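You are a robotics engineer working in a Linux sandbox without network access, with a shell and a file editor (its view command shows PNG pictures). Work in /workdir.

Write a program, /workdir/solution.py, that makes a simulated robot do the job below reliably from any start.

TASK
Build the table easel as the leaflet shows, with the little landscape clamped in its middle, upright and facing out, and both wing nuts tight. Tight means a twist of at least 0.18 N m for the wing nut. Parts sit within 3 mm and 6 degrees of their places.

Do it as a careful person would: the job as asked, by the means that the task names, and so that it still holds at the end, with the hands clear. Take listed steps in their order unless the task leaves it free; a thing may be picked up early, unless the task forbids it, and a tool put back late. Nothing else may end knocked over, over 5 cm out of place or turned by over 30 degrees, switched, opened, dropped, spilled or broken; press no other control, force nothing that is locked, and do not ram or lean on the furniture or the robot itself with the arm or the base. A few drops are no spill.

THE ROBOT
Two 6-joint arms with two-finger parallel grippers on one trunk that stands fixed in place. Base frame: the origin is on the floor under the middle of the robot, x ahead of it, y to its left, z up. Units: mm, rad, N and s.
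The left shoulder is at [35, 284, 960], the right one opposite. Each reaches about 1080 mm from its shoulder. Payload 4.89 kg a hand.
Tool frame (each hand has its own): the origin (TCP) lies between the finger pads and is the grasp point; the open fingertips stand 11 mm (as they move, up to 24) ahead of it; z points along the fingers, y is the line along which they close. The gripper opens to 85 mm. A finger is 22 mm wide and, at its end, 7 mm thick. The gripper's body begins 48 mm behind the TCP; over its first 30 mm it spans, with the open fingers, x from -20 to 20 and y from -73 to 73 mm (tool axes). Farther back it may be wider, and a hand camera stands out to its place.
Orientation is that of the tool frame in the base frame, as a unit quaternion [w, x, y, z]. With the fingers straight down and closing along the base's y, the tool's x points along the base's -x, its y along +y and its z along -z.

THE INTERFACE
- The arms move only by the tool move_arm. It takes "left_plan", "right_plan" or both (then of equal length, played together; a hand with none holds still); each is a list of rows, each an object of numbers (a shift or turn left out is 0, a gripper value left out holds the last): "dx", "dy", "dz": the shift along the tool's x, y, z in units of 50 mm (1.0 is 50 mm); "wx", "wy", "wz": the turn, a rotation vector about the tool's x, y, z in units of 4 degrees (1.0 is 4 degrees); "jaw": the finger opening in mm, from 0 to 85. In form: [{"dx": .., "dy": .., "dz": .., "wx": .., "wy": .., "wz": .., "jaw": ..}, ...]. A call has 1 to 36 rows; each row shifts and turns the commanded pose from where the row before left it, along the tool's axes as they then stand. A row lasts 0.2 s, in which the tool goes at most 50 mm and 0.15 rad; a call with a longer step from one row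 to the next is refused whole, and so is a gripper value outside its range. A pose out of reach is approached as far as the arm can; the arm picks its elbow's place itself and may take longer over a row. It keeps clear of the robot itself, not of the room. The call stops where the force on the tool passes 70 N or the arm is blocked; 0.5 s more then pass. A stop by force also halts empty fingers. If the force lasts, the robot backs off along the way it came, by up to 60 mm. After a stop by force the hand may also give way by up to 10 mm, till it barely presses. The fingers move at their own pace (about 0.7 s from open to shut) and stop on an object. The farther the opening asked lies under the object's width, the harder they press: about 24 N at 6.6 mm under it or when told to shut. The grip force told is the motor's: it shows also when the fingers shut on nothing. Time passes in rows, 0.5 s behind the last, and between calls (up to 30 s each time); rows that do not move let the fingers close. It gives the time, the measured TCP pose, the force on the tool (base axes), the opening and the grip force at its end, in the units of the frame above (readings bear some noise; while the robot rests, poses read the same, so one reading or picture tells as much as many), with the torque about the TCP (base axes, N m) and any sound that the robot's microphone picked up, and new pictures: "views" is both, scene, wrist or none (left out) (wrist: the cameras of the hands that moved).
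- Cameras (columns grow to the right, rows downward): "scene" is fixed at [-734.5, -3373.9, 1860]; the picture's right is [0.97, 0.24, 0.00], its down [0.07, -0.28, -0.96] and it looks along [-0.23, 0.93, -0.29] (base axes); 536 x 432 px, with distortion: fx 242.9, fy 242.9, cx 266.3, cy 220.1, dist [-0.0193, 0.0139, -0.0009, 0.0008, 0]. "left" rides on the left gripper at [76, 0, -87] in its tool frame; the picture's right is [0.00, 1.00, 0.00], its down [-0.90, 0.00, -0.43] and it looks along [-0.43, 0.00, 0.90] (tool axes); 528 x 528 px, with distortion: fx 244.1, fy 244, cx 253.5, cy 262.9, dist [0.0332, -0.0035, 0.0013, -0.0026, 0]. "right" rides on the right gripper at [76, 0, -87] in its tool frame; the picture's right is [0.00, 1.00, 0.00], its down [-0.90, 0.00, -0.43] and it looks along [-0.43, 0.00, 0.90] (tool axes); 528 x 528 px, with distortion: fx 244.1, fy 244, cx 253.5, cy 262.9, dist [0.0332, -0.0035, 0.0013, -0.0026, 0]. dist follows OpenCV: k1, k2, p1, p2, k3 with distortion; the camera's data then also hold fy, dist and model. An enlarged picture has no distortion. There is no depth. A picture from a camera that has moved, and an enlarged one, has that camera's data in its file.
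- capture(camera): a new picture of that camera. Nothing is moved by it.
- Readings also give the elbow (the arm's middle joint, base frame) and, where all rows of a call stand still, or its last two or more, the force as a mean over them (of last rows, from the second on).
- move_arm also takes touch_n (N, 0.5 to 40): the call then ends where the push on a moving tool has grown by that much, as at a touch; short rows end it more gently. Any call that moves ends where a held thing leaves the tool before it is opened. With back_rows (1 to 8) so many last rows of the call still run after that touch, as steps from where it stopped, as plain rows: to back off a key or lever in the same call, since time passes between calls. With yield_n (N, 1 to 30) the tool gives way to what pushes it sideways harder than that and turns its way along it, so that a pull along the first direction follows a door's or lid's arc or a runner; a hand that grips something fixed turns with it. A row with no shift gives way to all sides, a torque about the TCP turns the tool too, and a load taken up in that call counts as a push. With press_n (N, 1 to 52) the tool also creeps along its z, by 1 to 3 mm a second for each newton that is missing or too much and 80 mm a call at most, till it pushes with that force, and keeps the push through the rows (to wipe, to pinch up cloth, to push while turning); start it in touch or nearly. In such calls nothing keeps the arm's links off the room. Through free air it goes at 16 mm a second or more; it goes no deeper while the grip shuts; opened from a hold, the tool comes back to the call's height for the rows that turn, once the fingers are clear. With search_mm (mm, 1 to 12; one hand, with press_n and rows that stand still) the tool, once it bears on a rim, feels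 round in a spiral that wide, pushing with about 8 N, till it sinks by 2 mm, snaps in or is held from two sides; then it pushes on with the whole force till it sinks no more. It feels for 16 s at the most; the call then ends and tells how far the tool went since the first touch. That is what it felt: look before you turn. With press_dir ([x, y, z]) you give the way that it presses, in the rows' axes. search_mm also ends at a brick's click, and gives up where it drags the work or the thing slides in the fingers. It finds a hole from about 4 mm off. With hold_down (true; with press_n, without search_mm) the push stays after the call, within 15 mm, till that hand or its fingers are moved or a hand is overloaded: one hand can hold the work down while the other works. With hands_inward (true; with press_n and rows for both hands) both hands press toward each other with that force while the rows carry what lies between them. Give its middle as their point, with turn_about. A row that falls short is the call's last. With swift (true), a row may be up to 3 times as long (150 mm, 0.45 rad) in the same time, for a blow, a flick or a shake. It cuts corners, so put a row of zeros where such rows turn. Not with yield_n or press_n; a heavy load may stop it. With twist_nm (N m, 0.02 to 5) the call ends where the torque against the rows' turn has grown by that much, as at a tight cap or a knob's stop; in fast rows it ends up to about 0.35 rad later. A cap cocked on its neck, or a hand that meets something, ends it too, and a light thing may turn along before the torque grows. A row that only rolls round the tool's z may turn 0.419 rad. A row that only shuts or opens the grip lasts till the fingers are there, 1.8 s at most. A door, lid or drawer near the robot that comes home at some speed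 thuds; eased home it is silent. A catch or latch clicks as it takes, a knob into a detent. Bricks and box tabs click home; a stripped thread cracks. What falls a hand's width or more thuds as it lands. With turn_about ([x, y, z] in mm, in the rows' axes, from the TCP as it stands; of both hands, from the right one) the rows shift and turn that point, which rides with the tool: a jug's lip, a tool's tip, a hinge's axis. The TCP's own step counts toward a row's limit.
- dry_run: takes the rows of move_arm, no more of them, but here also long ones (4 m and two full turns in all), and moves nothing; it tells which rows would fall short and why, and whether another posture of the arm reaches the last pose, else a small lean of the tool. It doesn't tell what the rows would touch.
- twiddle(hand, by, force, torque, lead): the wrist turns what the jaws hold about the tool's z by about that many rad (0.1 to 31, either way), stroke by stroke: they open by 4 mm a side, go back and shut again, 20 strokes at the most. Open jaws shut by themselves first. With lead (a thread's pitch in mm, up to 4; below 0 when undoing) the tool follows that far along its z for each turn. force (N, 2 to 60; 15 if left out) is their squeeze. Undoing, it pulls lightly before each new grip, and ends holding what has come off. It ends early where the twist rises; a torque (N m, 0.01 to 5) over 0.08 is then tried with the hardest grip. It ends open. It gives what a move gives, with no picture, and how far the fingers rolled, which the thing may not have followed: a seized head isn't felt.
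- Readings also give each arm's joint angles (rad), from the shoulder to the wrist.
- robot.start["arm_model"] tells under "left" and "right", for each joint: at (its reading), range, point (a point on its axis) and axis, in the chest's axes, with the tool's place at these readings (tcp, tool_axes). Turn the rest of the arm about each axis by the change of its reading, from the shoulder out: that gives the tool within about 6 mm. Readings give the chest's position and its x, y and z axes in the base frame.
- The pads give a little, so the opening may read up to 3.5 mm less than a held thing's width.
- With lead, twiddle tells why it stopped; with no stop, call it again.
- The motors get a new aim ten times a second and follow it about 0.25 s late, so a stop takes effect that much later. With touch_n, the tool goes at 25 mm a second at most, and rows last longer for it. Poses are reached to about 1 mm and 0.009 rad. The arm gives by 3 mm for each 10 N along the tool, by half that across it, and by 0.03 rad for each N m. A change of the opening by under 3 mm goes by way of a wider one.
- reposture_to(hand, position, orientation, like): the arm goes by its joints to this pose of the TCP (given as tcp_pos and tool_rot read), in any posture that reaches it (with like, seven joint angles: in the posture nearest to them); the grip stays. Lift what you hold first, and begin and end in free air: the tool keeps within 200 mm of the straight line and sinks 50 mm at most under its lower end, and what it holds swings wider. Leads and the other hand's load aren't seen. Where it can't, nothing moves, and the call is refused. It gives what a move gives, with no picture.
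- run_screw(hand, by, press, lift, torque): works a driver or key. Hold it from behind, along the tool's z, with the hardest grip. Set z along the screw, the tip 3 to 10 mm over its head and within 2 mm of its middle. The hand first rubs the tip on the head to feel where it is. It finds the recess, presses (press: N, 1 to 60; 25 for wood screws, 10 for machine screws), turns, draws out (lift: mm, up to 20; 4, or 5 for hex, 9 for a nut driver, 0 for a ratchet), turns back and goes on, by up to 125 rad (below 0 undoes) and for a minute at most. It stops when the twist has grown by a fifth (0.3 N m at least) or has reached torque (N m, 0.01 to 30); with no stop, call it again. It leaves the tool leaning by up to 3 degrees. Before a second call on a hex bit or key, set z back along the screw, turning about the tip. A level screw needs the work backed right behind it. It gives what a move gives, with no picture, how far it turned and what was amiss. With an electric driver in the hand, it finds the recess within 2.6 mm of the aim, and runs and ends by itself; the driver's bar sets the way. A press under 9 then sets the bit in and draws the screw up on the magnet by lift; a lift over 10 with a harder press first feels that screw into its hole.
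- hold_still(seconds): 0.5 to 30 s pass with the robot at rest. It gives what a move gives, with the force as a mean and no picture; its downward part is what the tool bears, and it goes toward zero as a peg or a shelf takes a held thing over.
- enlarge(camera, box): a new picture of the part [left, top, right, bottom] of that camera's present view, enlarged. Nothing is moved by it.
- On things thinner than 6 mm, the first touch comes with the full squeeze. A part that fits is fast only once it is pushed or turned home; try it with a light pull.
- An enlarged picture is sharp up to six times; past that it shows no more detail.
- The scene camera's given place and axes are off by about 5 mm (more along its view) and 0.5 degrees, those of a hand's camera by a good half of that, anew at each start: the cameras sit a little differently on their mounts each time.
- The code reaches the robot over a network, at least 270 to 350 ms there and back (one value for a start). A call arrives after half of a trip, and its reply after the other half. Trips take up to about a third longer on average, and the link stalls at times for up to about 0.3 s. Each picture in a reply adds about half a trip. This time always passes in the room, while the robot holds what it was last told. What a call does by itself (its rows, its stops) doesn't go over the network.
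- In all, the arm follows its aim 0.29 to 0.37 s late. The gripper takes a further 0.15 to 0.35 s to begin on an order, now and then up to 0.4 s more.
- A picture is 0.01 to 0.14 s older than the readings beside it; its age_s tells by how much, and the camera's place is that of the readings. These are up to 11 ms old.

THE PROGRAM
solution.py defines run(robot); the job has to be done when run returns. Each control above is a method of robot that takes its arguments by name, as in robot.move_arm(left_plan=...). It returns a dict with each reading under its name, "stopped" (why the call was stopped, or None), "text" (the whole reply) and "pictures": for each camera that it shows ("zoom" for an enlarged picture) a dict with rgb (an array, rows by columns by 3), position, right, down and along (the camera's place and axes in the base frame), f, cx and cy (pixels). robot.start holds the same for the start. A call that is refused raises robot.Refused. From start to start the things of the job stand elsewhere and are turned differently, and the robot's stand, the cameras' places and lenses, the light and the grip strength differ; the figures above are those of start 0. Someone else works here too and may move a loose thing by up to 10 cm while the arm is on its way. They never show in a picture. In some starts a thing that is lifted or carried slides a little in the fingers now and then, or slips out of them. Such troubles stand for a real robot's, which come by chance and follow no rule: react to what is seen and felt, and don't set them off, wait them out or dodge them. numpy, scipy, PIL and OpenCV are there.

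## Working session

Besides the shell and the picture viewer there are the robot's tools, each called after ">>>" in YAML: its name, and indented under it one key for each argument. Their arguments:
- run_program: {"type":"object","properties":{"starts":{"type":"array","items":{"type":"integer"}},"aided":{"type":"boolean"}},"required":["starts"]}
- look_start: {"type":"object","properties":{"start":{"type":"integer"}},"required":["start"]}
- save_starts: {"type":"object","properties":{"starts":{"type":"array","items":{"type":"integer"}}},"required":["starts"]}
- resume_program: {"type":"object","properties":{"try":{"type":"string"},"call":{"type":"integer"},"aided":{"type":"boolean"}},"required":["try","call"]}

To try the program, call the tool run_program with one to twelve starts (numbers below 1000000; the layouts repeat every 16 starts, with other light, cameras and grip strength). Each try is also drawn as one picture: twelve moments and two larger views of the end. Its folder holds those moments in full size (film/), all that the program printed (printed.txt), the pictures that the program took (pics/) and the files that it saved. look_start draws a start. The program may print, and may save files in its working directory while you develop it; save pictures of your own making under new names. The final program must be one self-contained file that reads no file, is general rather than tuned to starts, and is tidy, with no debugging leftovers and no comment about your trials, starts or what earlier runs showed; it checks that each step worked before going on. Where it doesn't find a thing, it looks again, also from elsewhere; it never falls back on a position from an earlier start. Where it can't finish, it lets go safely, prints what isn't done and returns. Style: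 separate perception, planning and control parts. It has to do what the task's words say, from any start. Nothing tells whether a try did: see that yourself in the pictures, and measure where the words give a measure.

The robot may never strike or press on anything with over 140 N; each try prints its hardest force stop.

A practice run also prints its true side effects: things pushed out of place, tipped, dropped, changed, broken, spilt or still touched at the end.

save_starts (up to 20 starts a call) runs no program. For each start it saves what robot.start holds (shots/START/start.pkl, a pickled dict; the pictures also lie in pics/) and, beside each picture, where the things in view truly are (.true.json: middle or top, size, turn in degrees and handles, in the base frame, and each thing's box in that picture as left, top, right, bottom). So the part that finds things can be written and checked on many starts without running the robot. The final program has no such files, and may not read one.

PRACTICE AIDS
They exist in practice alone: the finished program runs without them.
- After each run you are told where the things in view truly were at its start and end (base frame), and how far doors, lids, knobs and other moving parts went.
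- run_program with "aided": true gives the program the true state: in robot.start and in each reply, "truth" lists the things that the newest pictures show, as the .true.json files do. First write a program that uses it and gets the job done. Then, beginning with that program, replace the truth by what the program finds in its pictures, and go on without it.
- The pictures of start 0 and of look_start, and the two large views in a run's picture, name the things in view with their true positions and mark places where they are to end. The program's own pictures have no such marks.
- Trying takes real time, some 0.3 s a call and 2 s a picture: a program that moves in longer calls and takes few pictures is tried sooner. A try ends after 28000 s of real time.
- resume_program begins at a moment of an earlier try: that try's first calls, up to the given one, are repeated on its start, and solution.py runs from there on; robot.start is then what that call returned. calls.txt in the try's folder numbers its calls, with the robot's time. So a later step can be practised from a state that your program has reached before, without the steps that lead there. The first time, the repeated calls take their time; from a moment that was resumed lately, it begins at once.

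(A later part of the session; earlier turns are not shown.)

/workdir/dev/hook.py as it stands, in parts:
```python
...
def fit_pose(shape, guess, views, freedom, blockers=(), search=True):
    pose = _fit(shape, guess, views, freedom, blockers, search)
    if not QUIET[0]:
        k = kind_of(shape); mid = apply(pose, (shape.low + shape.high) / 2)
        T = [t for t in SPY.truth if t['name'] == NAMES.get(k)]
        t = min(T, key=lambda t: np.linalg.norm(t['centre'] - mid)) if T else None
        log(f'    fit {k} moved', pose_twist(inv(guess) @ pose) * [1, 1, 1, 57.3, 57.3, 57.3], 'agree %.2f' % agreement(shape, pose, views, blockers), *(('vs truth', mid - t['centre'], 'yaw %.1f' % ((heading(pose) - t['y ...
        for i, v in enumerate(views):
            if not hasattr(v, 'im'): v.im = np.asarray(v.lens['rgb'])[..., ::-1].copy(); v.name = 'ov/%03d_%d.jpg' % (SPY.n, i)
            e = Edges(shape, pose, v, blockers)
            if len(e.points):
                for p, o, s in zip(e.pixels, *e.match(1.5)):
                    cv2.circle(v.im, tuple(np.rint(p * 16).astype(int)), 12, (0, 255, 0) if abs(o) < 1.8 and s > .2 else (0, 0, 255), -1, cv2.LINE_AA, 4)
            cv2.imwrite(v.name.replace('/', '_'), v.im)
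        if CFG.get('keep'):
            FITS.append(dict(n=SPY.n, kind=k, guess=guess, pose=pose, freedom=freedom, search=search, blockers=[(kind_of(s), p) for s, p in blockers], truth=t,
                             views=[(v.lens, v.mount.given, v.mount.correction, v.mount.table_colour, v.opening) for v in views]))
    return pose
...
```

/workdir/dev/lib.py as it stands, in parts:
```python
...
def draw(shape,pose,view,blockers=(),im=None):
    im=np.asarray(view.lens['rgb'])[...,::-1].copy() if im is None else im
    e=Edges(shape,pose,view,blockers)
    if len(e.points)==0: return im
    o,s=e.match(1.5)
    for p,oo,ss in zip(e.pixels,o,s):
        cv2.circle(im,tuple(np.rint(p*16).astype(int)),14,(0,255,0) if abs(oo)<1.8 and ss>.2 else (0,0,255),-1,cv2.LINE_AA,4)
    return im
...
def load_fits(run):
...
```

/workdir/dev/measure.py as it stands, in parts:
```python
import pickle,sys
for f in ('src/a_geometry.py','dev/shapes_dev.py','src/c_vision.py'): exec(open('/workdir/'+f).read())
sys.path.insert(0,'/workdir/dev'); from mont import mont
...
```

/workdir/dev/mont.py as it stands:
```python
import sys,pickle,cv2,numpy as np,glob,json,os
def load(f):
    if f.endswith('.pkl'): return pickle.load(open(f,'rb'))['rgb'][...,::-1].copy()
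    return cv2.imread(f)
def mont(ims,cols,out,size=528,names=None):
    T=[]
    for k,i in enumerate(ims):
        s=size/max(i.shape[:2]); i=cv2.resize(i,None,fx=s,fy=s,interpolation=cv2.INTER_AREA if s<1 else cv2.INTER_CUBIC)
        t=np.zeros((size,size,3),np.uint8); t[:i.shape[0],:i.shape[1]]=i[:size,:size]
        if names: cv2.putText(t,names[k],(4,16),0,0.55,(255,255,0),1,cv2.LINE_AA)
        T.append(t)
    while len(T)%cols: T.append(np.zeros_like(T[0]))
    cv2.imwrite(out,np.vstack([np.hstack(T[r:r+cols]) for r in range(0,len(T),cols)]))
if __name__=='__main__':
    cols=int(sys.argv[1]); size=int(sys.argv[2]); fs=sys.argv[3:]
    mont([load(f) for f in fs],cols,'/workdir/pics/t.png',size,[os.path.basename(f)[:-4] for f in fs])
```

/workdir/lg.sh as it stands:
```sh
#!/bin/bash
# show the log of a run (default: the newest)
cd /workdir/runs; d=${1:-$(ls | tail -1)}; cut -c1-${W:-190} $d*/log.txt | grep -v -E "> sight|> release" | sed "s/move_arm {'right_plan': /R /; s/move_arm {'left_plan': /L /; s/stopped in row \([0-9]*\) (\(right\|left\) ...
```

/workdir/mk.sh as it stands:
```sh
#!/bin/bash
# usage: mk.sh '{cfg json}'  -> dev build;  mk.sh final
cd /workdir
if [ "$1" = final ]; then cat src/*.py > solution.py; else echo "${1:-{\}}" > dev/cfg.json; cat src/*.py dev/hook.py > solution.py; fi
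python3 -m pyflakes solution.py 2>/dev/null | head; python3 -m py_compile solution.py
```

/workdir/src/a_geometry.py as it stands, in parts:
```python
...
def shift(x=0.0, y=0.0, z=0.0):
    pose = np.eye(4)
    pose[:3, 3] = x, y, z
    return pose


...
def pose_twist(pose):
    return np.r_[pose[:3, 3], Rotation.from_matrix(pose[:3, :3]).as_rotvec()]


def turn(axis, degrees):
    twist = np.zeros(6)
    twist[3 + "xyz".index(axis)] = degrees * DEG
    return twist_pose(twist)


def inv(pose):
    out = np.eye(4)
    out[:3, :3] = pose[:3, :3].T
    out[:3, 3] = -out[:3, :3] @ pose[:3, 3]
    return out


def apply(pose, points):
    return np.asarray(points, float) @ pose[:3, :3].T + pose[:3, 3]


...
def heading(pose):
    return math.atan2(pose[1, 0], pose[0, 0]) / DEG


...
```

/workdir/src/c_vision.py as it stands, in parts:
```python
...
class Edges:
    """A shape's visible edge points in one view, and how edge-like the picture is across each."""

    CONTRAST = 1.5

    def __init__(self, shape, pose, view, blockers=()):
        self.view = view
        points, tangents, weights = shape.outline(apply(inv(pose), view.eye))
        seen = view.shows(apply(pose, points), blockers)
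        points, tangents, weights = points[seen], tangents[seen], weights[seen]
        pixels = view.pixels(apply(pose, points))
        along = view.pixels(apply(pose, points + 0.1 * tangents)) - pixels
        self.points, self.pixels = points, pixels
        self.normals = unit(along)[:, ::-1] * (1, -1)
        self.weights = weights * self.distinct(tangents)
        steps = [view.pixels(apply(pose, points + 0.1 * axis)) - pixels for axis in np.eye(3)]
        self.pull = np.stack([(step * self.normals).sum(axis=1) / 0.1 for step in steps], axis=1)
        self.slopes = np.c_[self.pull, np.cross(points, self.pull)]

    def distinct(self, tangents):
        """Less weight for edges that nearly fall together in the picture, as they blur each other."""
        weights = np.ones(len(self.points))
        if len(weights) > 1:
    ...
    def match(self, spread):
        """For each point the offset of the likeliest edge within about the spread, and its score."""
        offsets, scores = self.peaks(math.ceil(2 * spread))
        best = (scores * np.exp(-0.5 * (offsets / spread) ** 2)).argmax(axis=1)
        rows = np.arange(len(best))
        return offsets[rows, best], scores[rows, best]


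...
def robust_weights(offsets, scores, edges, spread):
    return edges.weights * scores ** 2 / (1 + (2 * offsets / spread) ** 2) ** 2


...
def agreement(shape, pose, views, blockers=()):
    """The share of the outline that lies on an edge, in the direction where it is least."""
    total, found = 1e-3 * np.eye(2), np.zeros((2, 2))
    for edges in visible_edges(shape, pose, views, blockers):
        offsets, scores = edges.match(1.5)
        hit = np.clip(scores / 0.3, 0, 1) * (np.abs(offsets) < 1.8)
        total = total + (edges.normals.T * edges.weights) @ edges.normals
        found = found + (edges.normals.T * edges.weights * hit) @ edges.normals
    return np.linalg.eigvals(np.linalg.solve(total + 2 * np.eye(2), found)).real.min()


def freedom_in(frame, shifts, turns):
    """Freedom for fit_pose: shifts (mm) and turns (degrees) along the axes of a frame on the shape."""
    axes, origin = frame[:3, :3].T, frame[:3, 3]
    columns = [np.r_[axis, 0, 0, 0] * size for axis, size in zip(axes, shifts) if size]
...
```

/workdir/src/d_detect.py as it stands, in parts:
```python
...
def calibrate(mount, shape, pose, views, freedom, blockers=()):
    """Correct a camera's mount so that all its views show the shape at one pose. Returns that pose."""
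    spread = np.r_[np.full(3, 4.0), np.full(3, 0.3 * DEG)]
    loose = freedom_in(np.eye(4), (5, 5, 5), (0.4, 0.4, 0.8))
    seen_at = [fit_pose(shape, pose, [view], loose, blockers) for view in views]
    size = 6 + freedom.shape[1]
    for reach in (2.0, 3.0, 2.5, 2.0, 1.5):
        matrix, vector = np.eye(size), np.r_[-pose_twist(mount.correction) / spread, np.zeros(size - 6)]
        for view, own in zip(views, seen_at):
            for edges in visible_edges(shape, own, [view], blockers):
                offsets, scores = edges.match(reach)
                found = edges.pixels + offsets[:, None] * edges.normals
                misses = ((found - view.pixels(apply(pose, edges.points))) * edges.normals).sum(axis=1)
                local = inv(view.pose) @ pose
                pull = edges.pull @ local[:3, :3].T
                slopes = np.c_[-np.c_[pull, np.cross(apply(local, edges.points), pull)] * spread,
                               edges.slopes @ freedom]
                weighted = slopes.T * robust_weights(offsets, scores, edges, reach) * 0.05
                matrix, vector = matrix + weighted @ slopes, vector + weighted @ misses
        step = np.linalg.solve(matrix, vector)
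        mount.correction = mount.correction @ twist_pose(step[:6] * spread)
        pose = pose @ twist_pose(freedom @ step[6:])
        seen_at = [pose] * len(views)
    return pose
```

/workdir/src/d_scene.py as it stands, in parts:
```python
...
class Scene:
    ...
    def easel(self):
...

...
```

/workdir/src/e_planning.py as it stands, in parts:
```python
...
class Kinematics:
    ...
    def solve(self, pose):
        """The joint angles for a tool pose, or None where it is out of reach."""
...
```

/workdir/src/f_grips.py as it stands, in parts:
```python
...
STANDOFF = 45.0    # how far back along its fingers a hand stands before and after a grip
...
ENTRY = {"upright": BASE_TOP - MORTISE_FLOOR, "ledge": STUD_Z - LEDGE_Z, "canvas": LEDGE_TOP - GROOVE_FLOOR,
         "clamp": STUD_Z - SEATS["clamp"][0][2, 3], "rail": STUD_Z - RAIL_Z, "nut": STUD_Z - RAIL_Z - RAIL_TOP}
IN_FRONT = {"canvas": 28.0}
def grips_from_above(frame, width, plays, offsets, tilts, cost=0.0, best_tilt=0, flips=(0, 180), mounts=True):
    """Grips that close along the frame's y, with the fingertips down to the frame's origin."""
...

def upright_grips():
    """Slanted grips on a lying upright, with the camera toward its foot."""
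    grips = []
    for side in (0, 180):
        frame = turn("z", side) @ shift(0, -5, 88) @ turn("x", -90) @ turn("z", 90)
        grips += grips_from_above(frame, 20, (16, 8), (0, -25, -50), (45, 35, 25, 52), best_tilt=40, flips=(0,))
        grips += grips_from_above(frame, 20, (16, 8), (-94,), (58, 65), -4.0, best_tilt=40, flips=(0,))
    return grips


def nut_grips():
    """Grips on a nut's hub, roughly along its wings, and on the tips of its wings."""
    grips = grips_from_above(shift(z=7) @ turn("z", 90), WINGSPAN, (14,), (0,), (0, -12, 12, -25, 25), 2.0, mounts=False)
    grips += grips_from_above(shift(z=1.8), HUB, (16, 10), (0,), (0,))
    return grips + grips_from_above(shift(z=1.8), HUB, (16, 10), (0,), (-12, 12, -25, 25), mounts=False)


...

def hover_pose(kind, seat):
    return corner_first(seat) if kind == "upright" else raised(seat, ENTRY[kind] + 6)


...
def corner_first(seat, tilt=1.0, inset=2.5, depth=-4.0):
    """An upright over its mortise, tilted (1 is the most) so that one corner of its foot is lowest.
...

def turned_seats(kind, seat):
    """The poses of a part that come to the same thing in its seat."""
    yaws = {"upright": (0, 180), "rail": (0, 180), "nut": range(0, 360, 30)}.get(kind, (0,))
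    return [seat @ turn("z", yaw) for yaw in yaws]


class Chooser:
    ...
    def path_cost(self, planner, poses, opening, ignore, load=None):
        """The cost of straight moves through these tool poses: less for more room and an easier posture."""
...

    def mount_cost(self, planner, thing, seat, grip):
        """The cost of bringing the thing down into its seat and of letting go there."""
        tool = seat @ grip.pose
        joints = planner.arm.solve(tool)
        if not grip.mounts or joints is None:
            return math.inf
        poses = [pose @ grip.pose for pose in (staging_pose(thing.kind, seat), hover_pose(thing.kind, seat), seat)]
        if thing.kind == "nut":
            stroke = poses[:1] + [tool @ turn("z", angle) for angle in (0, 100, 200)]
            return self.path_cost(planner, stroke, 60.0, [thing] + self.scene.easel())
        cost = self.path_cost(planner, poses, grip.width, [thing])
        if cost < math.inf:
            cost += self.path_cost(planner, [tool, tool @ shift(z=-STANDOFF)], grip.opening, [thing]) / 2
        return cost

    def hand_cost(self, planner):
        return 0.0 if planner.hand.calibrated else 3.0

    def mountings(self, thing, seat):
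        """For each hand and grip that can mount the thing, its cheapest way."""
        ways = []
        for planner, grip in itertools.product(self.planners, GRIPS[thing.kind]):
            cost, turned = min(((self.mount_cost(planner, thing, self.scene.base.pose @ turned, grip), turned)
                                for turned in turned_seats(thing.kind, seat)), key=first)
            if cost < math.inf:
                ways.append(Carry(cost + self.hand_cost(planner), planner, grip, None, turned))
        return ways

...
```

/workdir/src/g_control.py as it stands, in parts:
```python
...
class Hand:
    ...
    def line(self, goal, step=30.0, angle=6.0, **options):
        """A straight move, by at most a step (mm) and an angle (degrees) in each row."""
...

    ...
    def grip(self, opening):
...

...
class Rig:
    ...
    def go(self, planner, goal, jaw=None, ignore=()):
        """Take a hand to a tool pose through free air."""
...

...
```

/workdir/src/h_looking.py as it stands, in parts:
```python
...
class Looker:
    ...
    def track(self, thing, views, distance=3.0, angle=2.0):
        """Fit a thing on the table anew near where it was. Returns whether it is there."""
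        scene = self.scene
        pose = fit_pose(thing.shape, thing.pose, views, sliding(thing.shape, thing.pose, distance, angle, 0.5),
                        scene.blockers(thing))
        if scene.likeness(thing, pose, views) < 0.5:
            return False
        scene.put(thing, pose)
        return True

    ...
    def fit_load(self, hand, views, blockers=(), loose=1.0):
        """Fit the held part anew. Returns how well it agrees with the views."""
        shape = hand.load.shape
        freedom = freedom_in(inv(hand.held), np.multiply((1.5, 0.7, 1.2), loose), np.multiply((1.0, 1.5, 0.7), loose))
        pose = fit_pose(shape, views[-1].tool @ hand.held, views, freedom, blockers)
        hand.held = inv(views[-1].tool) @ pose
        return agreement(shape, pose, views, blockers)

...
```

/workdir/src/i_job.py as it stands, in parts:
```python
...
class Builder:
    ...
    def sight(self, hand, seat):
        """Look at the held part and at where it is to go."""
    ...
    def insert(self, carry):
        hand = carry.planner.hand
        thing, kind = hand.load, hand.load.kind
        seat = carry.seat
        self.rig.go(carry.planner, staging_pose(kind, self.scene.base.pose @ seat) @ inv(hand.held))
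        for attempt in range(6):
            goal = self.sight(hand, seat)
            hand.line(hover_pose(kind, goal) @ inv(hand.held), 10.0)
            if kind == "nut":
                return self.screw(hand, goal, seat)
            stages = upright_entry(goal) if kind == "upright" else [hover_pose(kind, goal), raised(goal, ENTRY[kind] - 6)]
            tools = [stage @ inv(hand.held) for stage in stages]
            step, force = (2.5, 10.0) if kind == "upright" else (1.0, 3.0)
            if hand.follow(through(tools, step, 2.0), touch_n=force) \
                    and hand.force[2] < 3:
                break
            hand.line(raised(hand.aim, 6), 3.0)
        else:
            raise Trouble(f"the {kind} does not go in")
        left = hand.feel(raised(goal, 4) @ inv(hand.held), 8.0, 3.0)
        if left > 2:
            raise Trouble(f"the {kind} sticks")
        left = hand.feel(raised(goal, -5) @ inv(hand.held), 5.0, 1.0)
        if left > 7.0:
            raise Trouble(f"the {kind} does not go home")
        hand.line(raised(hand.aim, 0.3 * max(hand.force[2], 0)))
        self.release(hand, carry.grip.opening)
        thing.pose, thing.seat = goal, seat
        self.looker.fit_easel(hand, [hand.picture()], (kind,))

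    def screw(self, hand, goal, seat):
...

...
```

```bash
cd /workdir; ./lg.sh
```

```text
STATE 46
> mount upright
< next_carry cpu 3 upright right cost 0.5 slant 35 open 36 
> approach upright
 #47 t130 R 25} [36.0] tcp [528.6 105.1 783.3] F [-0.3 -0.5 -1. ] T [-1. 1. 0.] gap 36.2 
 fit upright moved [1.1 0.1 0. 0. -0.1 -0. ] agree 0.58 vs truth [-1.7 0.2 -0.5] yaw 0.2 tilt 90.0/90
> relocate upright
 #49 t138 R 27} tcp [582.3 204.9 992.5] F [-0.3 0.3 0.6] T [3. -3. -1.] gap 36.2 
 #51 t146 R 30} tcp [543.6 113. 1027.2] F [-0.4 0. 0.1] T [0. 1. -1.] gap 36.2 
< find cpu 2 []
< next_carry cpu 3 upright right cost 0.5 slant 35 open 36 
> approach upright
 #53 t154 R 9} [36.0] tcp [528.2 106.1 783.9] F [-0.4 -0.3 0.7] T [-1. 1. 0.] gap 36.2 
 fit upright moved [0.7 0.1 0.2 0. 0. 0. ] agree 0.62 vs truth [-1.7 0.2 -0.6] yaw 0.3 tilt 90.0/90
> relocate upright
 #55 t162 R 27} tcp [580.9 206.2 993.1] F [0.6 -0.3 0. ] T [0. 0. 3.] gap 36.2 
 #57 t170 R 30} tcp [543.1 112.8 1027.1] F [-0.1 -0.6 -0.2] T [-3. 2. 1.] gap 36.2 
< find cpu 2 []
< next_carry cpu 3 upright right cost 0.5 slant 35 open 36 
> approach upright
 #59 t178 R 9} [36.0] tcp [527.5 105.2 782.9] F [0.1 0.6 -0.1] T [-1. -1. 0.] gap 36.2 
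 fit upright moved [0.7 0.1 0.6 0. -0. -0. ] agree 0.63 vs truth [-1.7 0.2 -0.5] yaw 0.3 tilt 90.0/90
> take upright
 #61 t180 R 1} tcp [525.8 102.4 777.1] F [-0.9 -0.2 -0.3] T [5. 2. 2.] gap 36.2 
 #62 t183 R 10, touch_n: 5.0} tcp [510.5 88.6 747.5] F [-0.6 0.5 1. ] T [2. -2. 0.] gap 36.2 
 #63 t184 R 1} [0.0] tcp [510.4 88.7 747.7] F [-0.2 -0.6 0.6] T [7. -8. 4.] gap 20.0 
 #64 t186 R 5} tcp [510.3 89.4 787.1] F [-0.5 0.3 -1.1] T [-2. 0. -2.] gap 20.0 
> insert
 #65 t198 R 35} tcp [618.2 54.5 859.7] F [0.4 -0.7 -0.9] T [-1. 1. 0.] gap 20.0 
 fit upright moved [1.1 1. 0.7 0.3 -0.1 1.4] agree 0.94 vs truth [-1. 0.8 -0.8] yaw 1.9 tilt 13.0/13
 fit base moved [-1. 0.3 -0. 0. 0. 0.4] agree 0.90 vs truth [-2.1 0. -0.7] yaw 0.3 tilt 0.0/0
 #68 t200 R 1} tcp [616.9 53.2 858.2] F [1. 0.3 -0.3] T [1. 3. 0.] gap 20.0 
 #69 t205 R 21, touch_n: 10.0} tcp [629.4 56.7 859.2] F [0.7 0.9 2.9] T [8. -10. -1.] gap 20.0 row18: TOUCH 
 #70 t206 R 3} tcp [628.1 56.4 863.7] F [-0.1 0.3 -0.8] T [-2. 0. -3.] gap 20.0 
 fit upright moved [0.1 0.5 0. 0.1 -0. 0.1] agree 0.87 vs truth [-0.6 0.7 -0.8] yaw 1.5 tilt 1.9/2
 fit base moved [0.2 -0. 0.1 0. 0. -0.2] agree 0.89 vs truth [-1.9 -0.1 -0.6] yaw 0.2 tilt 0.0/0
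 #73 t209 R 2} tcp [617. 54. 861.7] F [-0.4 -0.1 -0.9] T [0. 1. 1.] gap 20.0 
 #74 t214 R 21, touch_n: 10.0} tcp [630. 58.2 859.1] F [1.1 0.5 3.7] T [14. -15. 5.] gap 20.0 row19: TOUCH 
 #75 t216 R 3} tcp [627.7 58.5 864.5] F [0.4 -0.4 -0.5] T [1. -3. 1.] gap 20.0 
 fit upright moved [0.2 0.9 0.1 0.3 -0.1 0.2] agree 0.87 vs truth [-1.4 0.5 -0.8] yaw 1.4 tilt 0.8/1
 fit base moved [-0.1 -0.1 -0. 0. 0. -0. ] agree 0.90 vs truth [-2. -0.1 -0.6] yaw 0.1 tilt 0.0/0
 #78 t219 R 3} tcp [616.5 54. 861.4] F [-0.3 -0.8 -1.4] T [2. 1. 0.] gap 20.0 
 #79 t223 R 21, touch_n: 10.0} tcp [631.2 57.8 859.1] F [-0.2 2.1 3.5] T [19. -9. -2.] gap 20.0 row19: TOUCH 
 #80 t225 R 3} tcp [629.7 58. 863.4] F [0.2 -0.7 -0.6] T [2. -2. -1.] gap 20.0 
 fit upright moved [0.1 0.5 0.1 0.3 -0.1 0.1] agree 0.89 vs truth [-1.2 1. -1.2] yaw 2.2 tilt 0.8/1
 fit base moved [0. 0.2 -0. 0. 0. 0. ] agree 0.87 vs truth [-1.9 0. -0.6] yaw 0.2 tilt 0.0/0
 #83 t228 R 3} tcp [617.2 54. 859.9] F [0.2 -0.3 -0.5] T [0. 3. -2.] gap 20.0 
 #84 t233 R 21, touch_n: 10.0} tcp [630.7 58.3 858.9] F [0.9 0.5 3.5] T [18. -11. 4.] gap 20.0 row19: TOUCH 
 #85 t235 R 3} tcp [629.4 57.7 864.6] F [0.7 1. -0.9] T [-1. 3. -1.] gap 20.0 
 fit upright moved [0. -0. -0.1 -0.1 -0. 0.1] agree 0.89 vs truth [-1.8 0.3 -0.5] yaw 1.3 tilt 1.1/1
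 fit base moved [0.1 -0.1 0.1 0. 0. -0.1] agree 0.85 vs truth [-1.9 -0.1 -0.5] yaw 0.1 tilt 0.0/0
 #88 t238 R 2} tcp [617.9 54.2 860.2] F [0.4 0. -1. ] T [1. 2. 0.] gap 20.0 
 #89 t242 R 21, touch_n: 10.0} tcp [631.1 58.2 858.9] F [0.7 1.3 2.5] T [19. -6. 1.] gap 20.0 row19: TOUCH 
 #90 t244 R 3} tcp [629.8 57.5 864.5] F [-0.7 0.4 -1.5] T [-1. 0. 2.] gap 20.0 
 fit upright moved [0.2 0.2 0. 0.1 -0.1 0. ] agree 0.89 vs truth [-1.8 -0. -0.5] yaw 1.3 tilt 1.2/1
 fit base moved [0. -0.1 0. 0. 0. 0. ] agree 0.90 vs truth [-1.9 -0.2 -0.5] yaw 0.1 tilt 0.0/0
 #93 t247 R 2} tcp [617.2 54.4 861.2] F [0.1 -0.3 0.2] T [-1. -2. -2.] gap 20.0 
 #94 t251 R 21, touch_n: 10.0} tcp [630. 57.9 859.1] F [1.3 -0.3 1.3] T [3. -5. -6.] gap 20.0 row19: TOUCH 
 #95 t253 R 3} tcp [629.4 57.2 864.4] F [0.1 0.1 -0.9] T [-3. 2. -1.] gap 20.0 
lution.py", line 1994, in run
 else: b.build()
 ~~~~~~~^^
 File "solution.py", line 1894, in build
 self.mount(kind)
 ~~~~~~~~~~^^^^^^
 File "solution.py", line 1986, in mount
 save_state(self); return _mount(self, *a)
 ~~~~~~^^^^^^^^^^
 File "solution.py", line 1954, in g
 try: r = f(*a, **k)
 ~^^^^^^^^^
 File "solution.py", line 1885, in mount
 return self.insert(carry)
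 ~~~~~~~~~~~^^^^^^^
 File "solution.py", line 1954, in g
 try: r = f(*a, **k)
 ~^^^^^^^^^
 File "solution.py", line 1857, in insert
 raise Trouble(f"the {kind} does not go in")
<run_path>.Trouble: the upright does not go in

STATE 95
```

```bash
cd /workdir/runs/014_start0; python3 ../../dev/mont.py 3 528 ov_048_0.jpg ov_067_0.jpg ov_067_1.jpg
```

```text
(no output)
```

View /workdir/pics/t.png

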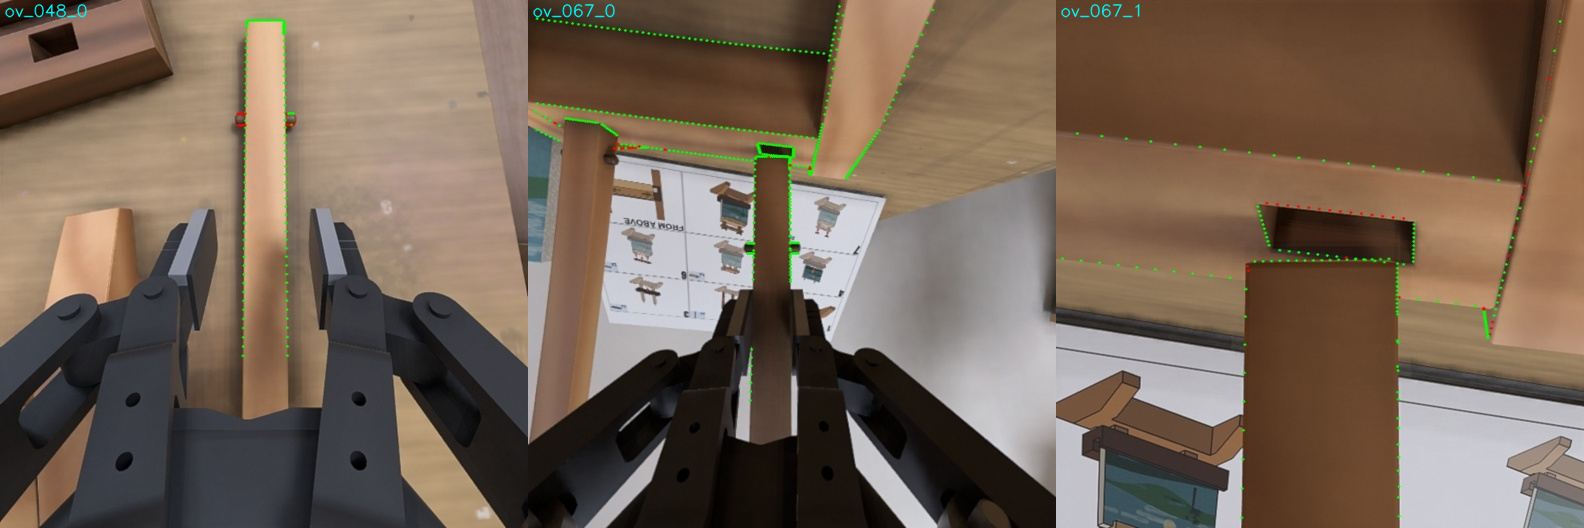

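```bash
cd /workdir; python3 - <<'E'
f='src/c_vision.py'; s=open(f).read()
s=s.replace('''        self.slopes = np.c_[self.pull, np.cross(points, self.pull)]
''','''        self.slopes = np.c_[self.pull, np.cross(points, self.pull)]
        scale = np.median(np.linalg.norm(self.pull, axis=1)) if len(points) else 0.0
        self.slack = max(1.0, self.BEVEL * scale)
        self.trust = 1 / (1 + 4 * (self.BEVEL * scale) ** 2)
''')
s=s.replace('''    CONTRAST = 1.5
''','''    CONTRAST = 1.5
    BEVEL = 0.3    # mm by which an edge may seem to lie off, however close the view
''')
s=s.replace('''        """For each point the offset of the likeliest edge within about the spread, and its score."""
''','''        """For each point the offset of the likeliest edge within about the spread, and its score."""
        spread *= self.slack
''')
s=s.replace('''    return edges.weights * scores ** 2 / (1 + (2 * offsets / spread) ** 2) ** 2''','''    return edges.trust * edges.weights * scores ** 2 / (1 + (2 * offsets / spread / edges.slack) ** 2) ** 2''')
s=s.replace("(np.abs(offsets) < 1.8)","(np.abs(offsets) < 1.8 * edges.slack)")
open(f,'w').write(s)
f='src/d_detect.py'; s=open(f).read()
s=s.replace("reach) * 0.05","reach) * 0.12")
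open(f,'w').write(s)
f='dev/hook.py'; s=open(f).read()
s=s.replace("abs(o) < 1.8 and","abs(o) < 1.8 * e.slack and")
open(f,'w').write(s)

f='src/f_grips.py'; s=open(f).read()
a=s.index('def upright_grips'); b=s.index('def nut_grips')
s=s[:a]+'''def upright_grips():
    """Slanted grips on a lying upright, with the camera toward its foot; the steepest near its top."""
    frame = shift(0, -5, 88) @ turn("x", -90) @ turn("z", 90)
    return (grips_from_above(frame, 20, (16, 8), (0, -25, -50), (45, 35, 25, 52), best_tilt=45, flips=(0,))
            + grips_from_above(frame, 20, (16, 8), (-94,), (58, 65), -3.0, best_tilt=45, flips=(0,)))


'''+s[b:]
a=s.index('def hover_pose'); b=s.index('def turned_seats')
s=s[:a]+'''def corner_first(side, tilt, inset, depth):
    """An upright over its mortise, tilted (1 is the most) toward a side and away from the hand.

    The lowest corner of its foot lies by the inset within the mortise's walls, and by the depth under its rim.
    """
    return (shift(side * (10 - inset), inset - 7, ENTRY["upright"] - depth)
            @ turn("x", 11 * tilt) @ turn("y", 8 * tilt * side) @ shift(-10 * side, 7, 0))


def entry_stages(kind, seat):
    """A part's poses relative to its seat: where it is looked at, where it hovers, and on until it has entered.

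    An upright fits too closely to be aimed: one corner dips in and slides against the walls, and it straightens there.
    """
    if kind == "upright":
        stages = (1, 2.5, -6), (1, 2.5, -3), (1, 2.5, 1.3), (1, -2, 1.3), (0.35, -2, 1.8), (0.15, -1.5, 5), (0, -0.7, 12)
        return [corner_first(np.sign(seat[0, 3] * seat[0, 0]), *stage) for stage in stages]
    return [shift(0, -IN_FRONT.get(kind, 0.0), ENTRY[kind] + 6), shift(z=ENTRY[kind] + 5), shift(z=ENTRY[kind] - 6)]


'''+s[b:]
a=s.index('    def mount_cost'); b=s.index('    def hand_cost')
s=s[:a]+'''    def mount_cost(self, planner, thing, seat, grip):
        """The cost of bringing the thing down into its seat and of letting go there."""
        goal = self.scene.base.pose @ seat
        tool = goal @ grip.pose
        if not grip.mounts or planner.arm.solve(tool) is None:
            return math.inf
        stages = entry_stages(thing.kind, seat)
        poses = [goal @ stage @ grip.pose for stage in stages[:2] + stages[-1:]] + [tool]
        if thing.kind == "nut":
            stroke = poses[:1] + [tool @ turn("z", angle) for angle in (0, 100, 200)]
            return self.path_cost(planner, stroke, 60.0, [thing] + self.scene.easel())
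        cost = self.path_cost(planner, poses, grip.width, [thing])
        if cost < math.inf:
            cost += self.path_cost(planner, [tool, tool @ shift(z=-STANDOFF)], grip.opening, [thing]) / 2
        return cost

'''+s[b:]
s=s.replace("self.mount_cost(planner, thing, self.scene.base.pose @ turned, grip)","self.mount_cost(planner, thing, turned, grip)")
open(f,'w').write(s)

f='src/h_looking.py'; s=open(f).read()
s=s.replace("views) < 0.5:","views) < 0.36:")
s=s.replace('''        freedom = freedom_in(inv(hand.held), np.multiply((1.5, 0.7, 1.2), loose), np.multiply((1.0, 1.5, 0.7), loose))
''','''        turns = {"ledge": (1.0, 1.5, 0.3), "nut": (0.5, 1.5, 4.0)}.get(hand.load.kind, (0.1, 1.5, 0.1))
        freedom = freedom_in(inv(hand.held), (1.5 * loose, 0.7, 1.2 * loose), np.multiply(turns, (1, loose, 1)))
''')
open(f,'w').write(s)

f='src/i_job.py'; s=open(f).read()
a=s.index('        self.rig.go(carry.planner, staging_pose'); b=s.index('            step, force = ')
s=s[:a]+'''        stages = entry_stages(kind, seat)
        self.rig.go(carry.planner, self.scene.base.pose @ seat @ stages[0] @ inv(hand.held))
        for attempt in range(6):
            goal = self.sight(hand, seat)
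            tools = [goal @ stage @ inv(hand.held) for stage in stages[1:]]
            hand.line(tools[0], 10.0)
            if kind == "nut":
                return self.screw(hand, goal, seat)
'''+s[b:]
open(f,'w').write(s)
E
sed -i 's/abs(oo)<1.8 and/abs(oo)<1.8*e.slack and/' dev/lib.py
cat > dev/t1.py <<'E'
exec(open('/workdir/dev/lib.py').read())
for run in ('013_start0','014_start0'):
  for f in load_fits(run):
    p=fit_pose(f['shape'],f['guess'],f['views'],f['freedom'],f['blockers']); t=f['truth']
    mid=apply(p,(f['shape'].low+f['shape'].high)/2)
    print(f['n'],f['kind'],pose_twist(inv(f['guess'])@p)*[1,1,1,57,57,57],'%.2f'%agreement(f['shape'],p,f['views'],f['blockers']),mid-t['centre'],'%.1f'%((heading(p)-t['yaw']+90)%180-90))
    if f['n']>73: break
E
OMP_NUM_THREADS=1 python3 dev/t1.py; ./mk.sh '{"state":"/workdir/runs/013_start0/state_46.pkl","keep":1}'
```

```text
30 upright [ 0.85  0.08  0.01  0.   -0.06 -0.  ] 0.70 [-1.19 -0.22 -0.57] -0.0
38 upright [ 0.67  3.19  0.3   1.77 -0.03  0.23] 0.95 [-1.48 -1.15 -1.56] 0.1
38 base [-0.5  -0.1  -0.19  0.    0.   -0.01] 0.94 [-1.72 -0.52 -0.34] 0.3
46 base [ 0.5  -0.33 -0.23  0.    0.   -0.45] 0.88 [-1.52  0.16 -0.65] -0.0
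46 upright [-0.03 -0.06  0.16  0.27 -0.14  0.03] 0.91 [-0.68  0.08 -0.77] -0.0
48 upright [ 1.11  0.05 -0.02  0.   -0.06 -0.  ] 0.58 [-1.74  0.13 -0.6 ] 0.2
54 upright [0.65 0.03 0.2  0.   0.03 0.  ] 0.62 [-1.71  0.17 -0.62] 0.3
60 upright [ 0.68  0.05  0.53  0.   -0.03 -0.  ] 0.63 [-1.71  0.13 -0.6 ] 0.3
67 upright [ 0.9   0.54  0.44  0.37 -0.15  0.41] 0.95 [-0.45  1.08 -0.99] 0.9
67 base [-0.89  0.16 -0.01  0.    0.    0.26] 0.93 [-2.07 -0.14 -0.69] 0.2
72 upright [-0.01  0.06 -0.14  0.03 -0.01  0.01] 0.93 [-0.44  0.83 -0.98] 1.4
72 base [ 0.16  0.01  0.03  0.    0.   -0.12] 0.93 [-1.95 -0.05 -0.66] 0.2
77 upright [ 0.1   0.45 -0.06  0.23 -0.06  0.01] 0.93 [-1.24  0.62 -0.93] 1.2
```

>>> resume_program:
  try: "013_start0"
  call: 46
  aided: true

```text
start 0: the program ran to its end; ended at 236 s after 42 calls; force stops 0; side effects: te picture is still touched; picture: runs/015_start0/film.png
truly, at the start (base frame, mm): easel base middle [694.0, 40.0, 741.0], turned -40.0 degrees; easel upright middle [537.0, 112.0, 727.0], turned -49.0 degrees; easel upright middle [448.0, 138.0, 727.0], turned -44.0 degrees; dark easel ledge middle [562.0, -71.0, 735.0], turned -30.0 degrees; little landscape middle [897.0, -72.0, 791.0], turned -56.0 degrees; pale easel clamp middle [802.0, -156.0, 732.0], turned -43.0 degrees; head rail middle [703.0, -225.0, 727.0], turned -51.0 degrees; wing nut middle [898.0, -264.0, 729.0], turned 57.0 degrees; wing nut middle [902.0, -197.0, 729.0], turned 46.0 degrees; brass thumb nut middle [829.0, -349.0, 735.0], turned -45.0 degrees; brass thumb nut middle [866.0, -387.0, 735.0], turned -45.0 degrees; leaflet middle [886.0, 231.0, 853.0], turned -47.0 degrees; fittings board middle [885.0, -406.0, 728.0], turned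 -45.0 degrees; fibre washer middle [903.0, -424.0, 739.0], turned -45.0 degrees; orange oil study middle [965.0, -348.0, 776.0], turned -45.0 degrees; fibre washer middle [938.0, -459.0, 739.0], turned -45.0 degrees
truly, at the end (base frame, mm): easel base middle [693.0, 42.0, 741.0], turned -39.0 degrees; easel upright middle [650.0, 76.0, 859.0], turned -39.0 degrees; easel upright middle [736.0, 7.0, 859.0], turned -39.0 degrees; dark easel ledge middle [687.0, 35.0, 797.0], turned -39.0 degrees; little landscape middle [899.0, -75.0, 812.0], turned -57.0 degrees; pale easel clamp middle [802.0, -156.0, 732.0], turned -43.0 degrees; head rail middle [703.0, -225.0, 727.0], turned -51.0 degrees; wing nut middle [898.0, -264.0, 729.0], turned 57.0 degrees; wing nut middle [902.0, -197.0, 729.0], turned 46.0 degrees; canvas holder middle [897.0, -72.0, 730.0], turned -56.0 degrees; blue oil study middle [1066.0, -246.0, 776.0], turned -45.0 degrees; yellow oil study middle [1092.0, -221.0, 776.0], turned -45.0 degrees; red oil study middle [1041.0, -272.0, 776.0], turned -45.0 degrees; purple oil study middle [1015.0, -297.0, 776.0], turned -45.0 degrees; green oil study middle [990.0, -322.0, 776.0], turned -45.0 degrees; drying holder middle [1027.0, -286.0, 731.0], turned -45.0 degrees
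<run_path>.Trouble: the right arm finds no clear way
calls 88 cpu 20 real 183
```

```bash
cd /workdir; ./lg.sh
```

```text
STATE 46
> mount upright
< next_carry cpu 2 upright right cost 0.9 slant 35 open 36 
> approach upright
 #47 t128 R 25} [36.0] tcp [528.2 104.9 783.4] F [0.8 -0.1 1.5] T [-4. 2. 2.] gap 36.4 
 fit upright moved [1. 0.1 -0.1 0. -0.1 -0. ] agree 0.66 vs truth [-1.8 -0. -0.6] yaw 0.2 tilt 90.0/90
> take upright
 #49 t131 R 1} tcp [524.9 102. 776.5] F [-0.3 0.5 0.2] T [1. -1. -1.] gap 36.4 
 #50 t134 R 10, touch_n: 5.0} tcp [509.7 89.5 746.3] F [0.3 0.7 0.1] T [1. 0. 1.] gap 36.4 
 #51 t135 R 1} [0.0] tcp [509.7 89.4 746.4] F [0.4 0.1 -0.4] T [0. 1. 3.] gap 20.1 
 #52 t137 R 5} tcp [508.7 88. 785.8] F [-0.1 0.1 -0.4] T [-3. 0. 2.] gap 20.1 
> insert
 #53 t145 R 26} tcp [639. 79.8 869.9] F [0.6 -1.1 0.4] T [1. 0. 0.] gap 20.1 
 fit upright moved [0.7 1. -1.2 0.5 -0. 0. ] agree 0.95 vs truth [-2. -1.2 -0.4] yaw 0.5 tilt 14.1/15
 fit base moved [-0.6 0.5 0.1 0. 0. 0.3] agree 0.90 vs truth [-1.7 -0. -0.5] yaw 0.3 tilt 0.0/0
 #56 t148 R 1} tcp [641.2 80.1 868.2] F [0.5 -0.4 -0.4] T [-1. -1. -1.] gap 20.1 
 #57 t152 R 20, touch_n: 10.0} tcp [639.2 61.3 849.6] F [-1. 2.7 0.3] T [18. 5. 1.] gap 20.1 
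 #58 t155 R 7, touch_n: 8.0} tcp [638.1 60.2 830.3] F [-2.9 2.3 4.7] T [30. 4. 6.] gap 20.1 
 #59 t157 R 9, touch_n: 5.0} tcp [637.6 60.1 825.7] F [0.1 0.9 1.5] T [22. -1. 1.] gap 20.1 row9: TOUCH 
 #60 t159 R 1} tcp [637.7 59.5 826.2] F [-1.2 0.3 -1.9] T [17. -2. 9.] gap 20.1 
 #61 t160 R 1} [36.0] tcp [637.9 59.6 826.7] F [-0.3 1.1 -0.3] T [-2. -4. -2.] gap 36.1 
 #62 t162 R 6} tcp [613.5 31.3 851.2] F [0.2 -0.2 -0.1] T [-1. 2. 0.] gap 36.1 
 fit base moved [-0.7 -1.2 -0.1 0. 0. 0.3] agree 0.95 vs truth [-2. -0.5 -0.6] yaw -0.4 tilt 0.0/0
 fit upright moved [0. -0. 0.1 0.2 0.1 -0. ] agree 0.73 vs truth [-1.3 -0.1 -0.7] yaw -0.4 tilt 0.2/0
 fit upright moved [0. -0. 0. 0.1 -0. 0.1] agree 0.81 vs truth [-1.5 -0.8 -0.6] yaw -0.3 tilt 0.5/0
STATE 63
> mount ledge
< next_carry cpu 0 ledge right cost 4.0 slant 0 open 12.099999999999998 
> approach ledge
 #64 t169 R 20} [12.099999999999998] tcp [549.6 -92.8 806.3] F [-0.1 0. 0.1] T [-3. 1. -1.] gap 12.3 
 fit ledge moved [0.6 0.2 0.2 0. 0. 0.2] agree 0.94 vs truth [-0.3 -1. -0.2] yaw -0.2 tilt 0.0/0
> take ledge
 #66 t171 R 1} tcp [550.8 -91.9 798.9] F [0.5 0.1 -0.2] T [1. 0. 1.] gap 12.3 
 #67 t174 R 10, touch_n: 5.0} tcp [550.8 -91.7 762.1] F [0.3 -0.3 -0.3] T [-1. -3. 0.] gap 12.3 
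 #68 t176 R 1} [0.0] tcp [550.9 -91.7 762.1] F [0.9 0.1 -0.4] T [-4. -8. 0.] gap 6.8 
 #69 t178 R 5} tcp [550.3 -91. 801.8] F [0.1 -1. -1.8] T [-6. 4. 0.] gap 6.8 
> insert
 #70 t185 R 25} tcp [671.9 13.8 1040.1] F [-0.2 0.5 -2.5] T [-1. 2. -1.] gap 6.8 
 fit ledge moved [0.7 -0.7 0.1 -0. -0.3 -0.1] agree 0.95 vs truth [-0.1 -1. 0.2] yaw -0.5 tilt 0.2/0
 fit base moved [1. 0.8 -0. 0. 0. 0.3] agree 0.91 vs truth [-0.7 -0.5 -0.6] yaw -0.2 tilt 0.0/0
 fit upright moved [0. -0. 0. 0. 0. 0.] agree 0.00 vs truth [-0.2 -0.3 -0.7] yaw -0.2 tilt 0.2/0
 fit upright moved [0. 0. 0. 0. 0. 0.] agree 0.00 vs truth [-0.1 -0.6 -0.6] yaw 0.0 tilt 0.5/0
 #73 t188 R 1} tcp [674.3 16.1 1039.6] F [0.4 0.2 -1.4] T [-5. 1. 0.] gap 6.8 
 #74 t191 R 13, touch_n: 3.0} tcp [674.3 17.2 1029.3] F [0.1 -1.1 -3.1] T [-2. 3. -1.] gap 6.8 
 #75 t200 R 36, touch_n: 8.0} tcp [673.3 17.4 921.4] F [-0.4 -0.8 -1.2] T [-11. 3. -11.] gap 6.8 
 #76 t207 R 32, touch_n: 8.0} tcp [673.7 17. 825.5] F [0.6 -0.1 -1.7] T [-4. 1. -5.] gap 6.8 
 #77 t209 R 9, touch_n: 5.0} tcp [674. 16.7 823.8] F [-0.5 -0.6 0.9] T [-1. -7. -3.] gap 6.8 row7: TOUCH 
 #78 t210 R 1} tcp [673.9 17.1 823.9] F [0.3 -1.9 0.4] T [-10. -3. -5.] gap 6.8 
 #79 t212 R 1} [12.099999999999998] tcp [673.8 17.2 823.9] F [-0.2 0.2 -0.5] T [4. -2. 3.] gap 12.7 
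 #80 t214 R 6} tcp [673.6 17.1 869.1] F [-1.2 -0.4 -0.5] T [1. 0. -4.] gap 12.7 
 fit base moved [-0.4 1.1 0.1 0. 0. 0.6] agree 0.93 vs truth [-0.4 -1.4 -0.5] yaw 0.4 tilt 0.0/0
 fit ledge moved [-0.3 -1.7 0. 0.6 0. -0.6] agree 0.67 vs truth [0.1 -1.2 -1. ] yaw 0.5 tilt 0.6/1
STATE 81
> mount canvas
< next_carry cpu 1 canvas right cost 5.1 slant 15 open 32 
> approach canvas
 #82 t225 R 36} [32.0] tcp [872.5 -70.6 960.5] F [-0.5 0.5 0. ] T [-5. 0. 1.] gap 32.2 
 #83 t227 R 4} tcp [897.5 -76.8 897.1] F [-0.3 -0.7 0.1] T [2. 0. -2.] gap 32.2 
 fit canvas moved [-1.6 1.4 -0.1 0. 0. -0. ] agree 0.87 vs truth [-0.4 1.3 -0.8] yaw -0.2 tilt 0.0/0
> take canvas
 #85 t229 R 1} tcp [899.9 -76.2 890.7] F [-0.2 -0.2 0.1] T [1. 3. 1.] gap 32.2 
 #86 t232 R 10, touch_n: 5.0} tcp [906.2 -84.9 855.2] F [-0.1 0. -0.4] T [1. 2. 5.] gap 32.2 
 #87 t234 R 1} [0.0] tcp [906.3 -84.8 855.2] F [-0.5 -0.8 0.4] T [1. -2. -2.] gap 16.0 
 #88 t236 R 5} tcp [905.9 -84.9 896.5] F [-1.1 -0.6 -0.9] T [2. -5. -1.] gap 16.0 
> insert
ution.py", line 1885, in mount
 return self.insert(carry)
 ~~~~~~~~~~~^^^^^^^
 File "solution.py", line 1954, in g
 try: r = f(*a, **k)
 ~^^^^^^^^^
 File "solution.py", line 1844, in insert
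 self.rig.go(carry.planner, self.scene.base.pose @ seat @ stages[0] @ inv(hand.held))
 ~~~~~~~~~~~^^^^^^^^^^^^^^^^^^^^^^^^^^^^^^^^^^^^^^^^^^^^^^^^^^^^^^^^^^^^^^^^^^^^^^^^^
 File "solution.py", line 1587, in go
 self.follow_route(planner, goal, jaw, ignore)
 ~~~~~~~~~~~~~~~~~^^^^^^^^^^^^^^^^^^^^^^^^^^^^
 File "solution.py", line 1594, in follow_route
 raise Trouble(f"the {hand.side} arm finds no clear way")
<run_path>.Trouble: the right arm finds no clear way

STATE 88
```

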